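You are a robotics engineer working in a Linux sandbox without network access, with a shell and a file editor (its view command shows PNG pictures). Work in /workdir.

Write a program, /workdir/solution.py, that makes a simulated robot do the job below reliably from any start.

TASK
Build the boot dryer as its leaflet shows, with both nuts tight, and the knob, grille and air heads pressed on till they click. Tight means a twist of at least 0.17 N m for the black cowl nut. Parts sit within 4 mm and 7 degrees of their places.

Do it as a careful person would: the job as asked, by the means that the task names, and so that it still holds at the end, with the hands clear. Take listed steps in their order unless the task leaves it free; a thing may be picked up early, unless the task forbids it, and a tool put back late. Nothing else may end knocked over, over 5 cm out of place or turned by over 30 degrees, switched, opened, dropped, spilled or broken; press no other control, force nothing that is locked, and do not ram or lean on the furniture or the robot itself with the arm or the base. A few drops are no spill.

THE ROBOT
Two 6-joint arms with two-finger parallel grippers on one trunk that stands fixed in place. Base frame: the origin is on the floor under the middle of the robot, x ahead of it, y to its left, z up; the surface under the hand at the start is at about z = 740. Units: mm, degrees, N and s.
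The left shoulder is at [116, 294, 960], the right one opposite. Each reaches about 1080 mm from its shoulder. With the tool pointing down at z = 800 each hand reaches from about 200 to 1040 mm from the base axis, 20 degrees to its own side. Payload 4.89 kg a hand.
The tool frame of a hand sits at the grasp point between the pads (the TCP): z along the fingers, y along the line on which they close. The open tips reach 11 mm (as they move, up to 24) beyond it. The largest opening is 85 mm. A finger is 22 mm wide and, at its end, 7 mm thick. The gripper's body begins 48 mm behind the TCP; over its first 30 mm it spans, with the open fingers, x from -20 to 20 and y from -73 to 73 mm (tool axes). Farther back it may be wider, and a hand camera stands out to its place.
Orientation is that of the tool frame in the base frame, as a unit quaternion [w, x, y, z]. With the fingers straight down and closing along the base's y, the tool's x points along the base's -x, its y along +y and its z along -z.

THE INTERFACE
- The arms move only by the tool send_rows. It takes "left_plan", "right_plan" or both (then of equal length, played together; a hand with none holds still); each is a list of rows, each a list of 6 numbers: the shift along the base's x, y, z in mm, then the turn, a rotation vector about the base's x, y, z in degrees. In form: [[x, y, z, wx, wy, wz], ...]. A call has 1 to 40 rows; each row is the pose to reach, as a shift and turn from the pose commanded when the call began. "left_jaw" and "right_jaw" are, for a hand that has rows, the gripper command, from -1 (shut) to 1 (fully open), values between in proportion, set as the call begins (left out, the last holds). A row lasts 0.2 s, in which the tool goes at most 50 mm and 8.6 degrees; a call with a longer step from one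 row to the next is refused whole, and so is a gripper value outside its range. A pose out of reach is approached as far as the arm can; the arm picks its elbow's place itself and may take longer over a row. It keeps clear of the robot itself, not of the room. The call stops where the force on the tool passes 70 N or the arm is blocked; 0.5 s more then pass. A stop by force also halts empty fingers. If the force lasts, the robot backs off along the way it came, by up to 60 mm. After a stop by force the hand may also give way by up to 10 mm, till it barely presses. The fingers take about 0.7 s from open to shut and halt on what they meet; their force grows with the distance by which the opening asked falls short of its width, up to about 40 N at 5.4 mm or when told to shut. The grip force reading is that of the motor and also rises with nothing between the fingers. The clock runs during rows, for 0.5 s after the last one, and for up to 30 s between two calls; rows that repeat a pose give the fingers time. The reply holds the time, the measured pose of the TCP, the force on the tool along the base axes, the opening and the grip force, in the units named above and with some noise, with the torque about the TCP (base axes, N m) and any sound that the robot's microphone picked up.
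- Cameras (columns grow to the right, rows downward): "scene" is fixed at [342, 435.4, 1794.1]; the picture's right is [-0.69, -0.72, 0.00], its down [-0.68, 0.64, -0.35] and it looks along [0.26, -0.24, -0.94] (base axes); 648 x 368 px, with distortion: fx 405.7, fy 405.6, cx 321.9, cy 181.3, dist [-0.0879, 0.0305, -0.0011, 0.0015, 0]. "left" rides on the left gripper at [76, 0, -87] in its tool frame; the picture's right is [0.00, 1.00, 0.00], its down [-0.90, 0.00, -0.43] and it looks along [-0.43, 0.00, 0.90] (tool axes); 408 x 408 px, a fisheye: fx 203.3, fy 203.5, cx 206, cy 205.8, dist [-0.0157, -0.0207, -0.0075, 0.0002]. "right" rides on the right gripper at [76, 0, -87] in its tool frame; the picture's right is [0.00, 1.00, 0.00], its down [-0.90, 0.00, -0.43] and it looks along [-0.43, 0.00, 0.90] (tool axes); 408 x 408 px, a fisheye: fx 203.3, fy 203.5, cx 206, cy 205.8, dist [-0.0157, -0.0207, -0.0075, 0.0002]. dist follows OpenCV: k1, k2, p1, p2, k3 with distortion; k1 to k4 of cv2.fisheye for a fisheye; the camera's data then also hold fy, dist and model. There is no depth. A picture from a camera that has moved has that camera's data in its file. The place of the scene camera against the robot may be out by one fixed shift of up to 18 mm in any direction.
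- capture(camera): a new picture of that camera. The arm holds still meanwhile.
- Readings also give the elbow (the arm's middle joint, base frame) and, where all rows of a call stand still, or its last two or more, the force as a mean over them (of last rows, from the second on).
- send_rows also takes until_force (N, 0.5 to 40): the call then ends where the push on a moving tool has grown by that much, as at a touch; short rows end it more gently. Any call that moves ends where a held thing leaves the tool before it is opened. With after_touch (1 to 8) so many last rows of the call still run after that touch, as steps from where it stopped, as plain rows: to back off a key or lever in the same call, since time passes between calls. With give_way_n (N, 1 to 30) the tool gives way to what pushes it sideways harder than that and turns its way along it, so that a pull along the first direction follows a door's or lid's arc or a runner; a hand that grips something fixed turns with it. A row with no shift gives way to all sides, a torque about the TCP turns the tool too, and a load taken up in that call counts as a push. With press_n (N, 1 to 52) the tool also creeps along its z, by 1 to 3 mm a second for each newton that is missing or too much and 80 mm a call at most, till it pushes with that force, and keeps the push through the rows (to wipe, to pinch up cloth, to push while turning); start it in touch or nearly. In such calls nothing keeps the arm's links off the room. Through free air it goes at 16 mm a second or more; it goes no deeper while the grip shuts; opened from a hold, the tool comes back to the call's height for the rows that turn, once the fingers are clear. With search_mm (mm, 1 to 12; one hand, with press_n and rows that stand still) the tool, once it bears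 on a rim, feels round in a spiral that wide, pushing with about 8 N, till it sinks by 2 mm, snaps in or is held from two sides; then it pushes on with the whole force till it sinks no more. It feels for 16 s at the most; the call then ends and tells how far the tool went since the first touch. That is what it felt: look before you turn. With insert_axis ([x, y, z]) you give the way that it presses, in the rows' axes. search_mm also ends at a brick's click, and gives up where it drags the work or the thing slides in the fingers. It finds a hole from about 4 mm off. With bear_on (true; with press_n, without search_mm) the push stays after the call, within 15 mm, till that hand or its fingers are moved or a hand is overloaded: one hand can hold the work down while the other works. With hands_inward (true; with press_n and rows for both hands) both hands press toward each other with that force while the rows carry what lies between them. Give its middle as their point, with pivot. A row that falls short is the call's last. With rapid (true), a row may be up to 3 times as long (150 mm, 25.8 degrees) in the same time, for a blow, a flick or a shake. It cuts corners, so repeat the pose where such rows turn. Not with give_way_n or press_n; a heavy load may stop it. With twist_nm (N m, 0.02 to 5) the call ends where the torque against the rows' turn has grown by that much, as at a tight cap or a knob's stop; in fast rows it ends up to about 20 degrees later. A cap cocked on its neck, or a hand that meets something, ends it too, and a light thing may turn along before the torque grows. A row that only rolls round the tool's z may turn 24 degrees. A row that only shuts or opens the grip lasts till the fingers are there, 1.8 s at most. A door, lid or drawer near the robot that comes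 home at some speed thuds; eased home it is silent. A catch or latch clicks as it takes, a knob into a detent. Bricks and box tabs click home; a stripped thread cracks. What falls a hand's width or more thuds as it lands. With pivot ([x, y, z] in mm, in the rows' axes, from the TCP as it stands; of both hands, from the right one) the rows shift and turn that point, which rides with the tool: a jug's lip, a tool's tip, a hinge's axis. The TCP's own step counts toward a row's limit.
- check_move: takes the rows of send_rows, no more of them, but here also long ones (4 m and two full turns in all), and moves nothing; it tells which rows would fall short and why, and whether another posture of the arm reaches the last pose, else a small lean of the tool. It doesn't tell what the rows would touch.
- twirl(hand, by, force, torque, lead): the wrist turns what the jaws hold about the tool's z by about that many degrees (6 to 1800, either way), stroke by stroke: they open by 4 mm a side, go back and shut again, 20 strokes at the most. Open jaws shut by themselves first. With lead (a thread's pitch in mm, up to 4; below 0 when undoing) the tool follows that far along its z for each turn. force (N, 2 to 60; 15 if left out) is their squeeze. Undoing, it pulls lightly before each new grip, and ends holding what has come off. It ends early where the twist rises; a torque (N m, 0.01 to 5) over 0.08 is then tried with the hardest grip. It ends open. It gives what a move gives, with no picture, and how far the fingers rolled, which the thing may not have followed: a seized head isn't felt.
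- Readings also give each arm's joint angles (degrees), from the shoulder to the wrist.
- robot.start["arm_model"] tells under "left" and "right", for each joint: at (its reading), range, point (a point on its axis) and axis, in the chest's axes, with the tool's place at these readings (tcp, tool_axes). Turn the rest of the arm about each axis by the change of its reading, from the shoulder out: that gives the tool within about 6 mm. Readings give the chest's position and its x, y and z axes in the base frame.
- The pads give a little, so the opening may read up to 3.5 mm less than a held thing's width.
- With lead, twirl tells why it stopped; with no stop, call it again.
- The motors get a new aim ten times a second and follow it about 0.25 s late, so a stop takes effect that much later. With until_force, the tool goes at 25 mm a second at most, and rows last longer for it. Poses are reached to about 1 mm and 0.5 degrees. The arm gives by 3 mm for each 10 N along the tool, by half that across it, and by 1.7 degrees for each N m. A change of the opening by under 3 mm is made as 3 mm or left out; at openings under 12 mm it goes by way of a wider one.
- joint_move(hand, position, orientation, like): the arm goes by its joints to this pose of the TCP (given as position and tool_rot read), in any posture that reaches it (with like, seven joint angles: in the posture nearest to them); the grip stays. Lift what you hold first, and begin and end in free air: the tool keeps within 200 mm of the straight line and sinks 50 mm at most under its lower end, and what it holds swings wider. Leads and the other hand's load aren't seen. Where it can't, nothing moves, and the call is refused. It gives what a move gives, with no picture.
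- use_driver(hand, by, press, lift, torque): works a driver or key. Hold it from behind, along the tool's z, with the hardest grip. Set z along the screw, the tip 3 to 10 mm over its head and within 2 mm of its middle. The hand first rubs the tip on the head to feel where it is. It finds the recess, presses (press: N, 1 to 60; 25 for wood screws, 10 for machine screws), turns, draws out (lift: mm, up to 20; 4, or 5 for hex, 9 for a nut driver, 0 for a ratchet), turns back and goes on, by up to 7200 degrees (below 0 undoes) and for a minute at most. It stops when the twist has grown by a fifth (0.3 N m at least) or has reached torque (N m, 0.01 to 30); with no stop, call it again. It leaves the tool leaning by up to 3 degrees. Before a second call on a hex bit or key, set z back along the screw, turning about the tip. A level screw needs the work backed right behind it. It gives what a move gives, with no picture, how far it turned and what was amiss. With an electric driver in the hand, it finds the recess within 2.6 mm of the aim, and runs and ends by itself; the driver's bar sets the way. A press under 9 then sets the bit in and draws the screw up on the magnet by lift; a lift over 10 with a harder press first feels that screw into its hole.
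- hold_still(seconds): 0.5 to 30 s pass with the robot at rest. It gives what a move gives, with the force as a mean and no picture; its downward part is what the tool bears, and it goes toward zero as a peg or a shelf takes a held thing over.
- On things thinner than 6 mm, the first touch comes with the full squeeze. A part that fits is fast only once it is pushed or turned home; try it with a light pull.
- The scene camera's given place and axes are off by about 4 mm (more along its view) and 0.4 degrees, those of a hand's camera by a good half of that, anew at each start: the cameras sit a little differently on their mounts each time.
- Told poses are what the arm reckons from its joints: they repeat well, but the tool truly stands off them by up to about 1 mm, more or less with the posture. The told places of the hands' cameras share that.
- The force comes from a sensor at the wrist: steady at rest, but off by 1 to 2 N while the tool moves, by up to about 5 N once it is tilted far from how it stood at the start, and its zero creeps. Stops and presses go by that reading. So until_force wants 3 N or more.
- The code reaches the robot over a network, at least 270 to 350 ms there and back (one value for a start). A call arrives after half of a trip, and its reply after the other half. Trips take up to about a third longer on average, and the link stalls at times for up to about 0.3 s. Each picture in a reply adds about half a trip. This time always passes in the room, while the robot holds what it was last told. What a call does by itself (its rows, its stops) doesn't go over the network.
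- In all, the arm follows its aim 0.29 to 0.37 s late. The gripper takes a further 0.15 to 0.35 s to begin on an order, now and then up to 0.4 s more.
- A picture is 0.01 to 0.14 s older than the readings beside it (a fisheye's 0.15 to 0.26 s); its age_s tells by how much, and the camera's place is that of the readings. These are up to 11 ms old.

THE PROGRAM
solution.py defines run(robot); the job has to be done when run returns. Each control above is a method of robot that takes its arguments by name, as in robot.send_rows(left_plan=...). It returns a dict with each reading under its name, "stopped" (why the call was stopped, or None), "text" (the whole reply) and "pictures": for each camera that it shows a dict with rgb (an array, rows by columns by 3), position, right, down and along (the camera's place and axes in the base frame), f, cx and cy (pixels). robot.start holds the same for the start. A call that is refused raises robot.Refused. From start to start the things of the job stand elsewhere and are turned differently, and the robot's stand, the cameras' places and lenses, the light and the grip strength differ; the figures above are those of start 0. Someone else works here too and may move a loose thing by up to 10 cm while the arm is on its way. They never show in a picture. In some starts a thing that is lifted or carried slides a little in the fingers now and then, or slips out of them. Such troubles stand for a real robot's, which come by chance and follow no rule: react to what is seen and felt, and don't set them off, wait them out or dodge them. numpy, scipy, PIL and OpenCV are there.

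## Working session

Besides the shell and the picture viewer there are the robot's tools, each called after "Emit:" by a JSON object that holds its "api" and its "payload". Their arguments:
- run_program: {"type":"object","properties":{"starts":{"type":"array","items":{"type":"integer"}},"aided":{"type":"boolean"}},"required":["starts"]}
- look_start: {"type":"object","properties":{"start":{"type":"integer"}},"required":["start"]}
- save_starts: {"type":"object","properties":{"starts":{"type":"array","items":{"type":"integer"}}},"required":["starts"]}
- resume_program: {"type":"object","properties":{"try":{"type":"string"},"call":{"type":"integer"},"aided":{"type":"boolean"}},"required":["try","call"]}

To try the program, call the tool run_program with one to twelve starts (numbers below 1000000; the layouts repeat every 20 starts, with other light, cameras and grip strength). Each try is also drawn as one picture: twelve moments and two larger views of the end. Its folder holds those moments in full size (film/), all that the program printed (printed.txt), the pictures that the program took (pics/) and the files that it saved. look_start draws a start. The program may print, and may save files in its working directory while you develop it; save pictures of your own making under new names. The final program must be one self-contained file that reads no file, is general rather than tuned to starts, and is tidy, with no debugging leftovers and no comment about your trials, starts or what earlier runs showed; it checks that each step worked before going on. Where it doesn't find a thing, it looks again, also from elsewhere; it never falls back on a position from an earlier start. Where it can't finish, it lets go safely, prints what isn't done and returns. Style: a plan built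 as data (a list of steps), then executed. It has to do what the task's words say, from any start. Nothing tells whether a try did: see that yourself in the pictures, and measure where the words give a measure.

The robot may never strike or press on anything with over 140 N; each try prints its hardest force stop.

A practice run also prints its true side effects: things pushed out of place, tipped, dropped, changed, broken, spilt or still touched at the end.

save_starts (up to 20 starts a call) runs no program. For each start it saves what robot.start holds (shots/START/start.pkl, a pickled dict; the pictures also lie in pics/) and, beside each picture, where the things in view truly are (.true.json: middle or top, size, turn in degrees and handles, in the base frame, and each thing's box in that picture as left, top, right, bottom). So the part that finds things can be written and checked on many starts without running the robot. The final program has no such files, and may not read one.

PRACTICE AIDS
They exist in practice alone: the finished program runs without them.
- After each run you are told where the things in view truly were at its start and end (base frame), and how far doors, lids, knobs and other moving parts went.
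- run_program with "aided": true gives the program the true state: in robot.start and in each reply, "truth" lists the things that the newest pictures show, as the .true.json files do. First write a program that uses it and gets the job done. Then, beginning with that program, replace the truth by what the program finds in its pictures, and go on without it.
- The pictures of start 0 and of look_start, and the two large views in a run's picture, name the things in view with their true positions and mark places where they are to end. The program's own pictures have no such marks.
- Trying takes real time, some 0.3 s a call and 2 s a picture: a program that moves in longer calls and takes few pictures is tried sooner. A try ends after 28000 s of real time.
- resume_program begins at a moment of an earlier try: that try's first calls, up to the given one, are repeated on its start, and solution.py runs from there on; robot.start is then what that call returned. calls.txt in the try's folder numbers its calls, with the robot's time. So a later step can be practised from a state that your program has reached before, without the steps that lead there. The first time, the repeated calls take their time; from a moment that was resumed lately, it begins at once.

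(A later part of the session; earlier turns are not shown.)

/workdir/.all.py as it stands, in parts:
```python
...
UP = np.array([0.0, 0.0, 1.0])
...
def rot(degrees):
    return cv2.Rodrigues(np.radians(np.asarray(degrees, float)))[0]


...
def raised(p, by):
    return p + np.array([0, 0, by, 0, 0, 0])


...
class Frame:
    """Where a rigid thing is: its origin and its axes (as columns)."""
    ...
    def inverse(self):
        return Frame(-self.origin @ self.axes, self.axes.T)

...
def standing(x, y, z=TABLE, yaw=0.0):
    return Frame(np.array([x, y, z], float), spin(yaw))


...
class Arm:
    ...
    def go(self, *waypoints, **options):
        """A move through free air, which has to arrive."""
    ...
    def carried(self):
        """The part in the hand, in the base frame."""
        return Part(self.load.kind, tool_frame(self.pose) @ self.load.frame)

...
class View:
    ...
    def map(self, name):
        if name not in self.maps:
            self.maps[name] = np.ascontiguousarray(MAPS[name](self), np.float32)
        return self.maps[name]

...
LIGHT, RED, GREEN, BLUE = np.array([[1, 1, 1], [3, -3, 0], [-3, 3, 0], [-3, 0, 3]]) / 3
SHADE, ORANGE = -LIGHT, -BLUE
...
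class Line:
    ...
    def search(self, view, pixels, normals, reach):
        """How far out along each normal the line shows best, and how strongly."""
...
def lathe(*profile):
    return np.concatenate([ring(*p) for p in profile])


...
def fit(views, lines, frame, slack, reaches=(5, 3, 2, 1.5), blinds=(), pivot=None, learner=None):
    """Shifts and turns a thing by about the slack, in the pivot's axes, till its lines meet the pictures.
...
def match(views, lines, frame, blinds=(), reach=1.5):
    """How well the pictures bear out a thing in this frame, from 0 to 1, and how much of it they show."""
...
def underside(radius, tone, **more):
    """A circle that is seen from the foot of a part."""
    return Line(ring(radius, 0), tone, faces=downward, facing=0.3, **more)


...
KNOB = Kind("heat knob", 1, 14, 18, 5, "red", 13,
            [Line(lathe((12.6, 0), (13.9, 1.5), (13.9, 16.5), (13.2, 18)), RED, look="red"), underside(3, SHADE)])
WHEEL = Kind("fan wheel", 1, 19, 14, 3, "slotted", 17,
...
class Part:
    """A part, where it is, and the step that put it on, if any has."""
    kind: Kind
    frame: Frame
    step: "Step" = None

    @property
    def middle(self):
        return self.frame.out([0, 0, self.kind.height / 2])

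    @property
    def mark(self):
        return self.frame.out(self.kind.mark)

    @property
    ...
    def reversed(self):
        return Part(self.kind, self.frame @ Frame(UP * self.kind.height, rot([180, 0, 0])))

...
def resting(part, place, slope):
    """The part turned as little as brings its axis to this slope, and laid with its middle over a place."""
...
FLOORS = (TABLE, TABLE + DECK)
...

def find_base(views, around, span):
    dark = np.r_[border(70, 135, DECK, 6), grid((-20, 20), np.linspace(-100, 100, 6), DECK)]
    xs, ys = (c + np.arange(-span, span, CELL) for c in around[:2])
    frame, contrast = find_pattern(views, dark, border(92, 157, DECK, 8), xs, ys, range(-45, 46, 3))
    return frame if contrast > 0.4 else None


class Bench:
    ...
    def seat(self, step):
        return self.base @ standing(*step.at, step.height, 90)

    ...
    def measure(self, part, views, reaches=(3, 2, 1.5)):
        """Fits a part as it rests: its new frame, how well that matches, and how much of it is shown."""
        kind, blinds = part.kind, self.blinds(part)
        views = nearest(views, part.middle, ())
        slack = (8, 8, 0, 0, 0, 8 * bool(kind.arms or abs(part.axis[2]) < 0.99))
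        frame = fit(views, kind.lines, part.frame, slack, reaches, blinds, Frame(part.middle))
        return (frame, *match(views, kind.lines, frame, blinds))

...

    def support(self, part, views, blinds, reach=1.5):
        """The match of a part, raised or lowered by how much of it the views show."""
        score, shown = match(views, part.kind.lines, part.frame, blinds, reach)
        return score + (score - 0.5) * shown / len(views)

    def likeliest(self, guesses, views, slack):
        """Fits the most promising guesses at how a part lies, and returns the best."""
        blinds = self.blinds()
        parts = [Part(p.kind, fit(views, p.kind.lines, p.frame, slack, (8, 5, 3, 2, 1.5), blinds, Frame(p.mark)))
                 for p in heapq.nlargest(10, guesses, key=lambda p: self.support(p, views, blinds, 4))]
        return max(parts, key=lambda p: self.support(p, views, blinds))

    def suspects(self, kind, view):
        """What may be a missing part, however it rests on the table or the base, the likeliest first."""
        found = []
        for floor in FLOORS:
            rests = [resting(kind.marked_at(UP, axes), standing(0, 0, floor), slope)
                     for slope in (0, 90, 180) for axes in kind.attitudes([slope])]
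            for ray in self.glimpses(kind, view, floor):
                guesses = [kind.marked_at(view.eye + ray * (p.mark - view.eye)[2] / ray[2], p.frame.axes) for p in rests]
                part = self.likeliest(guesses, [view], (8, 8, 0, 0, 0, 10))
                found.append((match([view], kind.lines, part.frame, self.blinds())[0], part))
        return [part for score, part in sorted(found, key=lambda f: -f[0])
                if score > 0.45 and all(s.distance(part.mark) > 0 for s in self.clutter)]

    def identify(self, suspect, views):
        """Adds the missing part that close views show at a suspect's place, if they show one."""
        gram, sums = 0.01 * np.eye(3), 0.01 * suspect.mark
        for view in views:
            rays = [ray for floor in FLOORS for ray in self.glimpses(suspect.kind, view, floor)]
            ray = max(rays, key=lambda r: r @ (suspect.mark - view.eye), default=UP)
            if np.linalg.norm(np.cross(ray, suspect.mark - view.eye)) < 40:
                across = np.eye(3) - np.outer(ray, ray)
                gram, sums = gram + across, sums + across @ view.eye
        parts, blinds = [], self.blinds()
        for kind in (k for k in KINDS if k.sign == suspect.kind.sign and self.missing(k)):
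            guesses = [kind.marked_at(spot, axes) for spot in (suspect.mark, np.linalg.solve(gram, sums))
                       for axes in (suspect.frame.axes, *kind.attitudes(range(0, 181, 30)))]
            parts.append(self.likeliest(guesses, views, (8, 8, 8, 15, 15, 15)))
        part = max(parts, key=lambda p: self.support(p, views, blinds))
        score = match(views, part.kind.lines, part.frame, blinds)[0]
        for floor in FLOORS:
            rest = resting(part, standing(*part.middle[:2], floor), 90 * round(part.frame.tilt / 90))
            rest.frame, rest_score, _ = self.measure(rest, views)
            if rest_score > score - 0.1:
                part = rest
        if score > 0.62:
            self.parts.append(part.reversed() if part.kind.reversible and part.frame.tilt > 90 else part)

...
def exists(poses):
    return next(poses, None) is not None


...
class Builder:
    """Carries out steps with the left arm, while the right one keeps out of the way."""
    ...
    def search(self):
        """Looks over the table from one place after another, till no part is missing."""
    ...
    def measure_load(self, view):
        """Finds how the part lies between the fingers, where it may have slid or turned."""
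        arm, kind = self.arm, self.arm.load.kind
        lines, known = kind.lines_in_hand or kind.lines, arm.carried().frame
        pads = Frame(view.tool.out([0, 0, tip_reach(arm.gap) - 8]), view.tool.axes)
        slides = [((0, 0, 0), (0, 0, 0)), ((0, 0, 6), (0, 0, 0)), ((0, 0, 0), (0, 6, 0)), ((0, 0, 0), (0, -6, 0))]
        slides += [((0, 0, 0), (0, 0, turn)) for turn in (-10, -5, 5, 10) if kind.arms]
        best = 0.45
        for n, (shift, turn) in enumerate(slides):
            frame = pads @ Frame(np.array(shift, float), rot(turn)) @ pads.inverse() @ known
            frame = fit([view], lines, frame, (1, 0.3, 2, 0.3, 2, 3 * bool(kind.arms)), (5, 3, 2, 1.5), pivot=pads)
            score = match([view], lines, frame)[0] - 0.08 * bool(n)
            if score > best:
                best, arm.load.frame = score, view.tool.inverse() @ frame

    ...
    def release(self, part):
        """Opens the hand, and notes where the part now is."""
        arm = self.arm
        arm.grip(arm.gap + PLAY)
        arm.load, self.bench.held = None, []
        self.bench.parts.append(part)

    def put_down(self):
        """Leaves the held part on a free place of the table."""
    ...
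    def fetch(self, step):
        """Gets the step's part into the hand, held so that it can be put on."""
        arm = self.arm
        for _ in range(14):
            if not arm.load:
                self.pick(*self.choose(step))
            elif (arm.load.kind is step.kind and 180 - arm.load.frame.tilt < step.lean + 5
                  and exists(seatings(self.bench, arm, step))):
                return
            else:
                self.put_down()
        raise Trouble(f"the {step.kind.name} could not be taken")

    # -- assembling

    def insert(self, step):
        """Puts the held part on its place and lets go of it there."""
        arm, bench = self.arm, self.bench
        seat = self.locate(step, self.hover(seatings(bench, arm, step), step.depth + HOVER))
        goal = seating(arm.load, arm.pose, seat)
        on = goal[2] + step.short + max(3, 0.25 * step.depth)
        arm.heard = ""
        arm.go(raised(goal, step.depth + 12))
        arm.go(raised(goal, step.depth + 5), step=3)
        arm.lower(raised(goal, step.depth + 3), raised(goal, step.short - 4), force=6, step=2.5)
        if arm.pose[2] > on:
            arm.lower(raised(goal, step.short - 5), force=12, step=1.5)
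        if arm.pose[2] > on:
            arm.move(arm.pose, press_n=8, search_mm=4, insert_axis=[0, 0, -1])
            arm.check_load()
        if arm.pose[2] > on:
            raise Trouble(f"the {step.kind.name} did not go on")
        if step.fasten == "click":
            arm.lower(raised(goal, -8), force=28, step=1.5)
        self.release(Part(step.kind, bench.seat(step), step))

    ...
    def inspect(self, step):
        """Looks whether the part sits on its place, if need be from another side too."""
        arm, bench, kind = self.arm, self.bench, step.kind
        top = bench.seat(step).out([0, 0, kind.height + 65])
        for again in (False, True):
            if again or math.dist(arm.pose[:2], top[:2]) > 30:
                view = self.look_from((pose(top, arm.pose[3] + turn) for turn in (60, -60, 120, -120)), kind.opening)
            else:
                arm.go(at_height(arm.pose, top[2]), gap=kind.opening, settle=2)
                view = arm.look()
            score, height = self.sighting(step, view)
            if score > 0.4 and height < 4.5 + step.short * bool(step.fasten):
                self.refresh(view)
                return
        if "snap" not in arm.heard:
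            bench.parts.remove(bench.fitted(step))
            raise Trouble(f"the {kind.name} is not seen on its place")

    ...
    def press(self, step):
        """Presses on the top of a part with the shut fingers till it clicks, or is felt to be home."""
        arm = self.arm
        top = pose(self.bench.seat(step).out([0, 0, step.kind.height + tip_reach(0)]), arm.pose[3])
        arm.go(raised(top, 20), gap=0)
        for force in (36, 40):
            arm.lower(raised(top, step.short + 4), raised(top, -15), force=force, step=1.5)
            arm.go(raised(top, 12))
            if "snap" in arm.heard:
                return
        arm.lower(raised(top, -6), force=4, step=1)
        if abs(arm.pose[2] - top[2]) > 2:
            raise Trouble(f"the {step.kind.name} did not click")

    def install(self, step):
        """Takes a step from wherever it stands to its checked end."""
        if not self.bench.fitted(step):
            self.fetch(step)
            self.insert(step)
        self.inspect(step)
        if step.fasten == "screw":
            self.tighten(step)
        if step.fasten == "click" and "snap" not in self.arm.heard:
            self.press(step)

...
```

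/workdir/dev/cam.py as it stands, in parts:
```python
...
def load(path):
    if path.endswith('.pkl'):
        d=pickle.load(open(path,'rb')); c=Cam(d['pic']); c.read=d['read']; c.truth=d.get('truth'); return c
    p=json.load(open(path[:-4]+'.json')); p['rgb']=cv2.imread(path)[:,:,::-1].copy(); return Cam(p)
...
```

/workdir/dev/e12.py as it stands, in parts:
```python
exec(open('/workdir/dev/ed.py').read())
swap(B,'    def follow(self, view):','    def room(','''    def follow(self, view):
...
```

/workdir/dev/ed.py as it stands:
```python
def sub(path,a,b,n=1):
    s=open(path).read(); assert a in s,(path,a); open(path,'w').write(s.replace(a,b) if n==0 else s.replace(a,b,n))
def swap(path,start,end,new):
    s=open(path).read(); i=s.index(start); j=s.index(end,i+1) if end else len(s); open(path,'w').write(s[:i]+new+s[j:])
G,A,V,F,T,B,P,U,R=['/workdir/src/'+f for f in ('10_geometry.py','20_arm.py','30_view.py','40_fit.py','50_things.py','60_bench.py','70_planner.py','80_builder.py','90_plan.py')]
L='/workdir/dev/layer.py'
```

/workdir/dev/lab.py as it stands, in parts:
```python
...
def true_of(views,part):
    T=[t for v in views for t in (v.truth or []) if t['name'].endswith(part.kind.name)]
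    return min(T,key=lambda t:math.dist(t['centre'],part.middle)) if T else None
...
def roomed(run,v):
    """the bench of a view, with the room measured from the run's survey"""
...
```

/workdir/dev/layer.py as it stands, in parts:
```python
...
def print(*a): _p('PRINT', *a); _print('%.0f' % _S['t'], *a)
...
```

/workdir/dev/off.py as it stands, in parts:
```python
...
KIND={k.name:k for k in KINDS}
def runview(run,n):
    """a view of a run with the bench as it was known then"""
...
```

```bash
cd /workdir && cat > dev/e13.py <<'E'
exec(open('/workdir/dev/ed.py').read())
sub(T,'lathe((12.6, 0), (13.9, 1.5), (13.9, 16.5), (13.2, 18)), RED, look="red"), underside(3, SHADE)]','lathe((13, 0), (14.1, 1.5), (14.1, 16.5), (13.4, 18)), RED, look="red"), underside(3.7, SHADE)]')
swap(B,'    def support(','    def suspects(','''    def likeliest(self, guesses, views, slack):
        """Fits the most promising guesses at how a part lies, and returns the one for which most speaks."""
        blinds = self.blinds()

        def fitted(p):
            return Part(p.kind, fit(views, p.kind.lines, p.frame, slack, (8, 5, 3, 2, 1.5), blinds, Frame(p.mark)))

        guesses = heapq.nlargest(10, guesses, key=lambda p: match(views, p.kind.lines, p.frame, blinds, 4)[0])
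        best = max(map(fitted, guesses), key=lambda p: evidence(p, views, blinds))
        return max((best, fitted(best.reversed())), key=lambda p: evidence(p, views, blinds))

''')
sub(B,'''def find_base(''','''def evidence(part, views, blinds):
    """How much speaks for a part, less what speaks against it, and its match; each view may be a little off."""
    lines = part.kind.lines
    scores, shown = np.array([match([v], lines, fit([v], lines, part.frame, (1, 1, 1, 0, 0, 0), (3, 1.5), blinds), blinds)
                              for v in views]).T
    return (scores - 0.5) @ shown, scores @ shown / shown.sum()


def find_base(''')
swap(B,'        part = max(parts, key=lambda p: self.support','        if score > 0.62','''        (_, score), part = max(((evidence(p, views, blinds), p) for p in parts), key=lambda e: e[0])
        for floor in FLOORS:
            rest = resting(part, standing(*part.middle[:2], floor), 90 * round(part.frame.tilt / 90))
            rest.frame = self.measure(rest, views)[0]
            if math.dist(rest.middle, part.middle) < 6 and evidence(rest, views, blinds)[1] > score - 0.08:
                part = rest
''')
swap(U,'        slides = [((0, 0, 0)','            frame = fit([view], lines, frame, (1, 0.3','''        slides = [(-drop * UP @ pads.axes, (0, 0, 0)) for drop in range(0, min(kind.height, 25), 4)]
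        slides += [((0, 0, 0), (0, turn, 0)) for turn in (-12, -6, 6, 12)]
        slides += [((0, 0, 0), (0, 0, turn)) for turn in (-10, -5, 5, 10) if kind.arms]
        best = 0.45
        for n, (shift, turn) in enumerate(slides):
            frame = pads @ Frame(np.array(shift, float), rot(turn)) @ pads.inverse() @ known
''')
sub(U,'on = goal[2] + step.short + max(3, 0.25 * step.depth)','on = goal[2] + step.short + max(3, 0.4 * (step.depth - step.short))')
sub(U,'''        self.release(Part(step.kind, bench.seat(step), step))''','''        self.release(Part(step.kind, bench.seat(step), step, "snap" in arm.heard))''')
sub(U,'''        if "snap" not in arm.heard:
            bench.parts''','''        if not bench.fitted(step).clicked:
            bench.parts''')
sub(U,'''step.fasten == "click" and "snap" not in self.arm.heard:''','''step.fasten == "click" and not self.bench.fitted(step).clicked:''')
sub(U,'''        arm.go(raised(top, 20), gap=0)
''','''        arm.go(raised(top, 20), gap=0)
        arm.heard = ""
''')
sub(T,'''    """A part, where it is, and the step that put it on, if any has."""''','''    """A part, where it is, the step that put it on, if any has, and whether it clicked then."""''')
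sub(T,'''    step: "Step" = None
''','''    step: "Step" = None
    clicked: bool = False
''')
sub(U,'''            self.put_down()
        if not arm.load:
            self.search()''','''            self.put_down()
            bench.parts.pop()
        if not arm.load:
            self.search()''')
E
python dev/e13.py; cat > dev/t47.py <<'E'
exec(open('/workdir/dev/lab.py').read())
import re
def examinations(run):
    """(station view, close views) of each examination in a run's log"""
    out=[]; L=open(f'/workdir/runs/{run}/log.txt').read().split('\n')
    for i,l in enumerate(L):
        m=re.search(r'#(\d+)\s+suspect v(\d+) ([a-z ]+?) \[',l)
        if m:
            end=next(int(re.search(r'#(\d+)',x).group(1)) for x in L[i+1:] if re.search('FOUND|suspect|searched|PRINT',x))
            ns=[n for n in range(int(m[2])+1,int(m[2])+8) if os.path.exists(f'/workdir/runs/{run}/v{n:03d}.pkl') and int(m[1])<pickle.load(open(f'/workdir/runs/{run}/v{n:03d}.pkl','rb'))['call']<=end][:3]
            out.append((int(m[2]),KIND[m[3]],ns))
    return out
if __name__=='__main__':
  for run in sys.argv[1:]:
    for n,kind,ns in examinations(run):
        v=runview(run,n); b=roomed(run,v); vs=[runview(run,m) for m in ns]; b.held=[]
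        b.parts=vs[0].bench.parts[:-1] if vs else b.parts; sus=vs[0].bench.parts[-1]
        k=len(b.parts); t0=time.time(); b.identify(sus,vs if len(vs)>1 else [v]+vs)
        if len(b.parts)>k:
            p=b.parts.pop(); t=true_of(vs,p); print(run[-3:],n,p.kind.name,p.middle,'tilt %.0f'%p.frame.tilt,np.round(evidence(p,vs,b.blinds()),2),'rev',np.round(evidence(p.reversed(),vs,b.blinds()),2),t and (np.array(t['centre'])-p.middle,t['tilt']),'%.1fs'%(time.time()-t0),flush=True)
        else: print(run[-3:],n,kind.name,'none',sus.middle)
E
cat > dev/t48.py <<'E'
exec(open('/workdir/dev/lab.py').read())
class B: pass
R={}
for run in sys.argv[1:]:
    ds=[pickle.load(open(f,'rb')) for f in sorted(glob.glob(f'/workdir/runs/{run}/v*.pkl'))]
    for n in range(10,len(ds)):
        if ds[n]['load'] and not ds[n-1]['load']:
            v=runview(run,n); s=B(); s.arm=v.arm; p0=v.arm.carried(); Builder.measure_load(s,v); p=v.arm.carried(); t=true_of([v],p)
            if t and math.dist(t['centre'],p.middle)<30:
                e=np.array(t['centre'])-p.middle; e0=np.array(t['centre'])-p0.middle; R.setdefault(p.kind.name,[]).append(e[2])
                if abs(e[2])>2.8 or np.hypot(*e[:2])>2.8 or abs(e0[2])>3 or abs(t['tilt']-p.frame.tilt)>3: print(run[-3:],n,p.kind.name,'err',e,'before',e0,'tilt',t['tilt'],'%.1f'%p.frame.tilt,'m %.2f'%match([v],p.kind.lines_in_hand or p.kind.lines,p.frame)[0])
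print({k:(len(x),round(np.mean(x),1),round(np.std(x),1)) for k,x in R.items()})
E
export OMP_NUM_THREADS=1; (python dev/t47.py 017_start117; python dev/t48.py 017_start119 017_start100 017_start117) > dev/a.txt 2>&1 & sleep 1; python dev/t48.py 015_start100 015_start118 015_start101 015_start103 015_start111 015_start112 015_start113 015_start114 015_start115 015_start116 > dev/b.txt 2>&1; wait; cat dev/a.txt dev/b.txt
```

```text
117 11 heat knob [632.72 372.02 749.  ] tilt 180 [1.89 0.82] rev [1.37 0.96] (array([ 0.28, -0.02,  0.  ]), 180) 1.7s
117 24 heat knob [621.36  36.69 811.99] tilt 132 [1.35 0.77] rev [1.26 0.93] (array([ 0.64, -0.69, -1.99]), 135) 1.7s
117 33 heat knob [630.69  50.26 812.01] tilt 137 [1.52 0.81] rev [1.19 0.9 ] (array([ 0.31, -0.26, -2.01]), 135) 1.7s
117 47 heat knob [658.    48.64 809.  ] tilt 90 [1.19 0.8 ] rev [0.7  0.67] (array([ 0.  ,  0.36, -0.  ]), 90) 1.6s
117 124 air head [609.74 530.1  759.5 ] tilt 90 [0.86 0.93] rev [-0.82  0.23] (array([ 0.26, -1.1 , -0.5 ]), 95) 1.0s
119 62 short air tube err [ 0.18 -0.48 -8.98] before [ 0.08 -0.14 -8.62] tilt 3 1.5 m 0.68
119 71 long air tube err [-0.12 -0.42 -3.96] before [  0.3    0.45 -19.3 ] tilt 1 1.0 m 0.90
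119 76 long air tube err [-0.87  0.03 -3.67] before [-0.66  0.68 -0.5 ] tilt 0 0.5 m 0.95
119 80 long air tube err [-0.37  0.53 -2.84] before [0.03 1.28 0.3 ] tilt 1 0.4 m 0.92
117 17 heat knob err [ 0.32 -1.93 -1.33] before [ 0.09 -1.53 -2.73] tilt 180 0.2 m 0.93
117 21 heat knob err [ 0.12 -2.48 -0.03] before [-0.1  -2.35  0.7 ] tilt 179 0.5 m 0.94
117 30 heat knob err [-1.11 -0.28 -0.74] before [-1.73 -0.26 -1.56] tilt 177 0.5 m 0.97
117 39 heat knob err [ 0.45 -1.14 -2.5 ] before [ 0.06  0.03 -2.85] tilt 177 0.6 m 0.94
117 44 heat knob err [ 1.9  -1.43 -0.35] before [ 2.14 -1.82  0.2 ] tilt 178 0.2 m 0.96
117 133 air head err [-0.9   3.95 12.3 ] before [ 0.06 -0.04  2.23] tilt 4 1.4 m 0.85
{'heat knob': (10, np.float64(-0.2), np.float64(1.2)), 'fan wheel': (3, np.float64(-1.0), np.float64(0.3)), 'fan cowl': (3, np.float64(-0.8), np.float64(0.7)), 'cowl nut': (6, np.float64(0.1), np.float64(0.2)), 'dust filter': (4, np.float64(0.8), np.float64(0.3)), 'fan grille': (3, np.float64(-1.6), np.float64(0.2)), 'cedar cartridge': (11, np.float64(-0.4), np.float64(0.7)), 'short air tube': (7, np.float64(-2.7), np.float64(2.6)), 'long air tube': (7, np.float64(-2.3), np.float64(1.3)), 'air head': (4, np.float64(3.0), np.float64(5.4))}
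101 54 cedar cartridge err [-2.    1.3  -0.74] before [-2.    1.3  -0.74] tilt 7 0.3 m 0.43
116 28 cowl nut err [-2.69  0.96  0.36] before [-2.08  0.75  0.5 ] tilt 0 0.3 m 0.82
{'heat knob': (10, np.float64(0.5), np.float64(0.7)), 'fan wheel': (10, np.float64(-0.8), np.float64(0.3)), 'fan cowl': (10, np.float64(-0.6), np.float64(0.4)), 'cowl nut': (25, np.float64(-0.3), np.float64(0.4)), 'dust filter': (9, np.float64(0.5), np.float64(0.3)), 'fan grille': (9, np.float64(-1.7), np.float64(0.3)), 'cedar cartridge': (37, np.float64(-0.3), np.float64(0.5)), 'short air tube': (18, np.float64(-1.3), np.float64(0.5)), 'long air tube': (14, np.float64(-1.2), np.float64(0.5)), 'air head': (7, np.float64(-0.7), np.float64(0.4))}
```

```bash
cd /workdir; ls; wc -l src/*; cat mk.sh; cat src/00_head.py src/10_geometry.py src/20_arm.py
```

```text
data
dev
mk.sh
pics
runs
shots
solution.py
src
src_old
src_old2
start0
   15 src/00_head.py
  159 src/10_geometry.py
  201 src/20_arm.py
  141 src/30_view.py
  149 src/40_fit.py
  198 src/50_things.py
  267 src/60_bench.py
  172 src/70_planner.py
  358 src/80_builder.py
   40 src/90_plan.py
 1700 total
#!/bin/bash
# mk.sh [dev] : builds solution.py
cd /workdir; if [ -n "$1" ]; then cat src/*.py "$@" > solution.py; else cat src/*.py > solution.py; fi; python -c "import ast;ast.parse(open('solution.py').read())" && wc -l solution.py
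import heapq
import math
from contextlib import suppress
from dataclasses import dataclass, field
from functools import lru_cache, partial
from itertools import islice

import cv2
import numpy as np
from scipy import ndimage
from scipy.spatial.transform import Rotation

TABLE = 740.0


# ------------------------------------------------------------------ geometry

UP = np.array([0.0, 0.0, 1.0])
DOWN = np.diag([-1.0, 1.0, -1.0])


def rot(degrees):
    return cv2.Rodrigues(np.radians(np.asarray(degrees, float)))[0]


def rotvec(matrix):
    return Rotation.from_matrix(matrix).as_rotvec(degrees=True)


def spin(yaw):
    return rot([0, 0, yaw])


def unit(v):
    return v / (np.linalg.norm(v, axis=-1, keepdims=True) + 1e-12)


def wrap(angle, period=360.0):
    return (angle + period / 2) % period - period / 2


def angle_between(a, b):
    return math.degrees(math.acos(np.clip(a @ b, -1, 1)))


def lean_to(axis):
    """The shortest turn that takes the vertical to this axis, as a rotation vector."""
    side = np.cross(UP, axis)
    if np.linalg.norm(side) < 1e-9:
        return np.array([0.0 if axis[2] > 0 else 180.0, 0, 0])
    return unit(side) * math.degrees(math.atan2(np.linalg.norm(side), axis[2]))


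def pose(position, yaw=0.0, tilt=0.0):
    """A hand's pose: place, yaw and lean. The tilt is about the line on which the fingers close."""
    return np.array([*position, yaw, *(tilt * spin(yaw)[:2, 1])], float)


def attitude(p):
    return rot([p[4], p[5], 0]) @ spin(p[3]) @ DOWN


def pose_of(position, matrix, yaw_near):
    lean = lean_to(-matrix[:, 2])
    flat = rot(-lean) @ matrix @ DOWN
    yaw = math.degrees(math.atan2(flat[1, 0], flat[0, 0]))
    return np.array([*position, yaw_near + wrap(yaw - yaw_near), lean[0], lean[1]])


def raised(p, by):
    return p + np.array([0, 0, by, 0, 0, 0])


def at_height(p, z):
    return raised(p, z - p[2])


def between(a, b, step, turn):
    """Evenly spaced poses after a, up to and including b."""
    d = b - a
    swing = np.linalg.norm(d[3:])
    n = max(1, math.ceil(np.linalg.norm(d[:3]) / step), math.ceil(swing / turn))
    return [a + d * k / n for k in range(1, n + 1)]


@dataclass
class Frame:
    """Where a rigid thing is: its origin and its axes (as columns)."""
    origin: np.ndarray
    axes: np.ndarray = field(default_factory=lambda: np.eye(3))

    def out(self, points):
        return np.asarray(points, float) @ self.axes.T + self.origin

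    def into(self, points):
        return (np.asarray(points, float) - self.origin) @ self.axes

    def __matmul__(self, other):
        return Frame(self.out(other.origin), self.axes @ other.axes)

    def inverse(self):
        return Frame(-self.origin @ self.axes, self.axes.T)

    @property
    def yaw(self):
        return math.degrees(math.atan2(self.axes[1, 0], self.axes[0, 0]))

    @property
    def tilt(self):
        return angle_between(self.axes[:, 2], UP)


def standing(x, y, z=TABLE, yaw=0.0):
    return Frame(np.array([x, y, z], float), spin(yaw))


def tool_frame(p):
    return Frame(p[:3].copy(), attitude(p))


@dataclass
class Solid:
    """A box between two corners of a frame or, if round, the cylinder within that box."""
    frame: Frame
    low: tuple
    high: tuple
    round: bool = False

    def __post_init__(self):
        self.middle = self.frame.out((np.array(self.high) + self.low) / 2)
        self.size = math.dist(self.high, self.low) / 2

    def distance(self, points):
        half = (np.array(self.high) - self.low) / 2
        q = np.abs(self.frame.into(points) - self.low - half)
        if self.round:
            d = np.stack([np.hypot(q[..., 0], q[..., 1]) - half[0], q[..., 2] - half[2]], -1)
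        else:
            d = q - half
        return np.linalg.norm(np.maximum(d, 0), axis=-1) + np.minimum(d.max(-1), 0)

    def hides(self, eye, points):
        """Which points lie behind this solid, as seen from the eye."""
        start = self.frame.into(eye)
        way = self.frame.into(points) - start + 1e-9
        a, b = (self.low - start) / way, (self.high - start) / way
        enter, leave = np.minimum(a, b), np.maximum(a, b)
        if self.round:
            o = start[:2] - (np.array(self.high[:2]) + self.low[:2]) / 2
            radius = (self.high[0] - self.low[0]) / 2
            w2, ow = (way[..., :2] ** 2).sum(-1), way[..., :2] @ o
            root = np.sqrt(np.maximum(ow ** 2 - w2 * (o @ o - radius ** 2), 0))
            enter[..., 0], leave[..., 0] = (-ow - root) / w2, (-ow + root) / w2
        enter, leave = enter.max(-1), leave.min(-1)
        return (enter < leave) & (enter < 1) & (leave > 0)


def post(frame, radius, bottom, top, at=(0, 0)):
    return Solid(frame, (at[0] - radius, at[1] - radius, bottom), (at[0] + radius, at[1] + radius, top), True)


def clearance(balls, solids):
    """The least distance between any ball (x, y, z, radius) and any solid."""
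    return min(((s.distance(balls[:, :3]) - balls[:, 3]).min() for s in solids), default=1e3)


def chain(a, b, radius, count):
    return [[*p, radius] for p in np.linspace(a, b, count)]


def placed(frame, balls):
    return np.c_[frame.out(balls[:, :3]), balls[:, 3]]


# ------------------------------------------------------------------ the robot

def tip_reach(gap):
    """How far the finger tips reach beyond the TCP at this opening."""
    return math.sqrt(57.15 ** 2 - (gap / 2 - 4.9) ** 2) - 33.2


@lru_cache(maxsize=None)
def hand_balls(gap):
    """The gripper with its camera as balls in the tool frame."""
    half, tip = gap / 2, tip_reach(gap)
    balls = [[0, 0, -100, 43], [0, 0, -140, 41], [0, 0, -180, 41], [81, 0, -101, 20], [55, 0, -116, 11]]
    balls += [[-45, y, z, 18] for y in (-8, 8) for z in (-97, -113)]
    balls += [[0, y, -70, 21] for y in (-15, 0, 15)]
    knee = np.array([np.interp(gap, (0, 40, 85), v) for v in ((55, 61, 62), (-66, -76, -89))])
    for s in (-1, 1):
        for x in (-10, 0, 10):
            balls += [[x, s * (half + y), tip - 1, 1] for y in (1, 6)]
            balls += chain((0.7 * x, s * (half + 9.5), tip - 10), (0.7 * x, s * (half + 9.5), tip - 40), 4.5, 5)
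        for x in (-7, 7):
            balls += chain((x, s * (half + 12), tip - 44), (x, s * (half + 26), tip - 49), 7.5, 3)
            balls += chain((0.6 * x, s * (half + 26), tip - 54), (0.6 * x, s * knee[0], knee[1]), 8, 6)
            balls += chain((1.8 * x, s * (half + 8), tip - 48), (1.8 * x, s * 14, -77), 8, 5)
        balls += chain((0, s * knee[0], knee[1]), (0, s * 35, -84), 11, 3)
    return np.array(balls, float)


def hand_solids(frame, gap):
    """The fingers and the palm as far as they block the hand camera's view."""
    half, tip = gap / 2, tip_reach(gap)
    return [Solid(frame, (-14, half - 2, -40), (14, half + 16, tip + 3)),
            Solid(frame, (-14, -half - 16, -40), (14, 2 - half, tip + 3)),
            Solid(frame, (-22, half - 2, -200), (22, 80, tip - 35)),
            Solid(frame, (-22, -80, -200), (22, 2 - half, tip - 35)),
            Solid(frame, (-24, -80, -200), (24, 80, -46))]


class Trouble(Exception):
    """A step did not go as planned."""


class Arm:
    """One arm: its readings, its kinematics and its moves."""

    def __init__(self, robot, side):
        self.robot, self.side = robot, side
        start = robot.start
        model = start["arm_model"][side]
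        chest = Frame(np.array(start["chest position"], float), np.array(start["chest axes"], float).T)
        self.joints = [i for i, axis in enumerate(model["axis"]) if np.linalg.norm(axis) > 0.5]
        self.zero = np.array(model["at"], float)[self.joints]
        self.limits = np.array(model["range"], float)[self.joints].T
        self.pivots = chest.out(np.array(model["point"])[self.joints])
        self.shafts = unit(np.array(model["axis"], float)[self.joints]) @ chest.axes.T
        self.tool = chest @ Frame(np.array(model["tcp"], float), np.array(model["tool_axes"], float).T)
        self.mount = np.zeros(6)
        self.zero_yaw = pose_of(self.tool.origin, self.tool.axes, 0.0)[3]
        self.heard = ""
        self.load, self.grasped = None, 0.0
        self.note(start)
        self.home = self.pose.copy()

    def ask(self, control, **arguments):
        try:
            return getattr(self.robot, control)(**arguments)
        except self.robot.Refused as refusal:
            raise Trouble(f"the robot refused: {refusal}") from refusal

    def note(self, reply):
        w, x, y, z = reply[self.side + "_tool_rot"]
        matrix = Rotation.from_quat([x, y, z, w]).as_matrix()
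        self.angles = np.array(reply[self.side + "_joint angles"], float)[self.joints]
        turned = (self.angles - self.zero)[[0, 5]] @ self.shafts[[0, 5], 2]
        self.pose = pose_of(reply[self.side + "_position"], matrix, self.zero_yaw + turned)
        self.gap = reply[self.side + "_finger_gap"]
        self.force = np.array(reply[self.side + "_wrist_force"], float)
        self.moment = np.array(reply[self.side + "_moment"], float)
        self.stopped = reply["stopped"]
        self.heard += str(reply.get("heard", ""))
        self.reply = reply

    def forward(self, angles):
        """The tool's frame, and each joint's pivot and shaft, at these joint angles."""
        link, pivots, shafts = Frame(np.zeros(3)), [], []
        for pivot, shaft, angle in zip(self.pivots, self.shafts, angles - self.zero):
            pivots.append(link.out(pivot))
            shafts.append(link.axes @ shaft)
            turn = rot(shaft * angle)
            link = link @ Frame(pivot - turn @ pivot, turn)
        return link @ self.tool, np.array(pivots), np.array(shafts)

    def solve(self, p, angles=None):
        """The joint angles for a pose, a little inside their ranges; None if there are none."""
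        goal = tool_frame(p)
        if angles is None:
            a, b = (v[:2] - self.pivots[0, :2] for v in (self.tool.origin, goal.origin))
            swing = wrap(math.degrees(math.atan2(b[1], b[0]) - math.atan2(a[1], a[0])))
            angles = self.zero.copy()
            angles[0] += swing * self.shafts[0, 2]
            angles[5] += (p[3] - self.zero_yaw - swing) * self.shafts[5, 2]
            if not self.limits[0, 5] - 20 < angles[5] < self.limits[1, 5] + 20:
                return None
        low, high = self.limits[0] + (3, 3, 10, 3, 3, 3), self.limits[1] - 3
        for _ in range(25):
            angles = np.clip(angles, low, high)
            tool, pivots, shafts = self.forward(angles)
            error = np.r_[goal.origin - tool.origin, 200 * cv2.Rodrigues(goal.axes @ tool.axes.T)[0].ravel()]
            if np.linalg.norm(error) < 1:
                return angles
            rates = np.r_[np.cross(shafts, tool.origin - pivots).T, 200 * shafts.T]
            step = np.degrees(np.linalg.solve(rates.T @ rates + 100 * np.eye(6), rates.T @ error))
            angles = angles + step * min(1, 25 / np.abs(step).max())
        return None

    def link_balls(self, angles):
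        """Elbow, forearm and wrist as balls."""
        tool, pivots, _ = self.forward(angles)
        elbow, wrist, knuckle = pivots[2:5]
        hub = tool.out([0, 0, -242])
        outward, backward = unit(wrist - knuckle), unit(knuckle - hub)
        caps = [[*p, 47] for p in (wrist + 40 * outward, knuckle + 40 * backward, tool.out([0, 0, -282]))]
        return np.array(chain(elbow, elbow - 130 * outward, 60, 3) + chain(elbow, wrist, 42, 8) + caps
                        + chain(wrist, knuckle, 42, 4) + chain(knuckle, hub, 44, 3) + [[*tool.out([0, 0, -215]), 44]])

    def rows(self, poses):
        back = attitude(self.pose).T
        rows, last = [], np.zeros(3)
        for p in poses:
            turn = rotvec(attitude(p) @ back)
            other = turn - 360 * unit(turn)
            last = other if np.linalg.norm(other - last) < np.linalg.norm(turn - last) else turn
            rows.append([float(v) for v in (*(p[:3] - self.pose[:3]), *last)])
        return rows

    def jaw(self, gap):
        return {self.side + "_jaw": float(np.clip(gap / 42.5 - 1, -1, 1))}

    def reaches(self, *waypoints):
        """Asks the robot whether it can go this way without meeting itself or its limits."""
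        poses = []
        for a, b in zip((self.pose, *waypoints), waypoints):
            poses += between(a, b, 200, 45)
        reply = self.ask("check_move", **{self.side + "_plan": self.rows(poses)})
        return "would fall short" not in reply["text"]

    def move(self, *waypoints, gap=None, step=42.0, settle=1, **options):
        """Goes through the waypoints in straight lines; tells whether it got to the last."""
        poses = []
        for a, b in zip((self.pose, *waypoints), waypoints):
            poses += between(a, b, step, 7.5) + [b] * (math.dist(a, b) > 20)
        poses += poses[-1:] * (settle - (math.dist(a, b) > 20))
        if gap is not None:
            options.update(self.jaw(gap))
        while poses:
            batch, poses = poses[:36], poses[36:]
            rows = self.rows(batch + batch[-1:] * bool(poses))
            self.note(self.ask("send_rows", **{self.side + "_plan": rows}, **options))
            miss = self.pose - batch[-1]
            if self.stopped or np.linalg.norm(miss[:3]) > 6 or np.linalg.norm(miss[3:]) > 4:
                return False
            if poses and np.linalg.norm(miss[:3]) > 1:
                poses = between(self.pose, poses[0], step, 7.5) + poses[1:]
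        return True

    def go(self, *waypoints, **options):
        """A move through free air, which has to arrive."""
        arrived = self.move(*waypoints, **options)
        if not arrived and not self.stopped and math.dist(self.pose, waypoints[-1]) < 15:
            arrived = self.move(waypoints[-1], **options)
        self.check_load()
        if not arrived:
            raise Trouble(f"the {self.side} arm did not get through: {self.stopped or 'it fell short'}")

    @property
    def holds(self):
        return bool(self.load) and abs(self.gap - self.grasped) < 4.5

    def check_load(self):
        if self.load and not self.holds:
            raise Trouble(f"the {self.load.kind.name} slipped out of the fingers")

    def grip(self, gap):
        """Opens or shuts the fingers on the spot."""
        self.note(self.ask("send_rows", **{self.side + "_plan": [[0.0] * 6]}, **self.jaw(gap)))

    def lower(self, *waypoints, force, step):
        """Goes down till a push of that force ends it, and eases off what push is left."""
        self.move(*waypoints, step=step, until_force=force)
        strain = self.pose[2] - waypoints[-1][2]
        if strain > 1 and not self.stopped:
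            self.move(raised(self.pose, strain))
        self.check_load()

    def carried(self):
        """The part in the hand, in the base frame."""
        return Part(self.load.kind, tool_frame(self.pose) @ self.load.frame)

    def look(self):
        reply = self.ask("capture", camera=self.side)
        return View(reply["pictures"][self.side], self)
```

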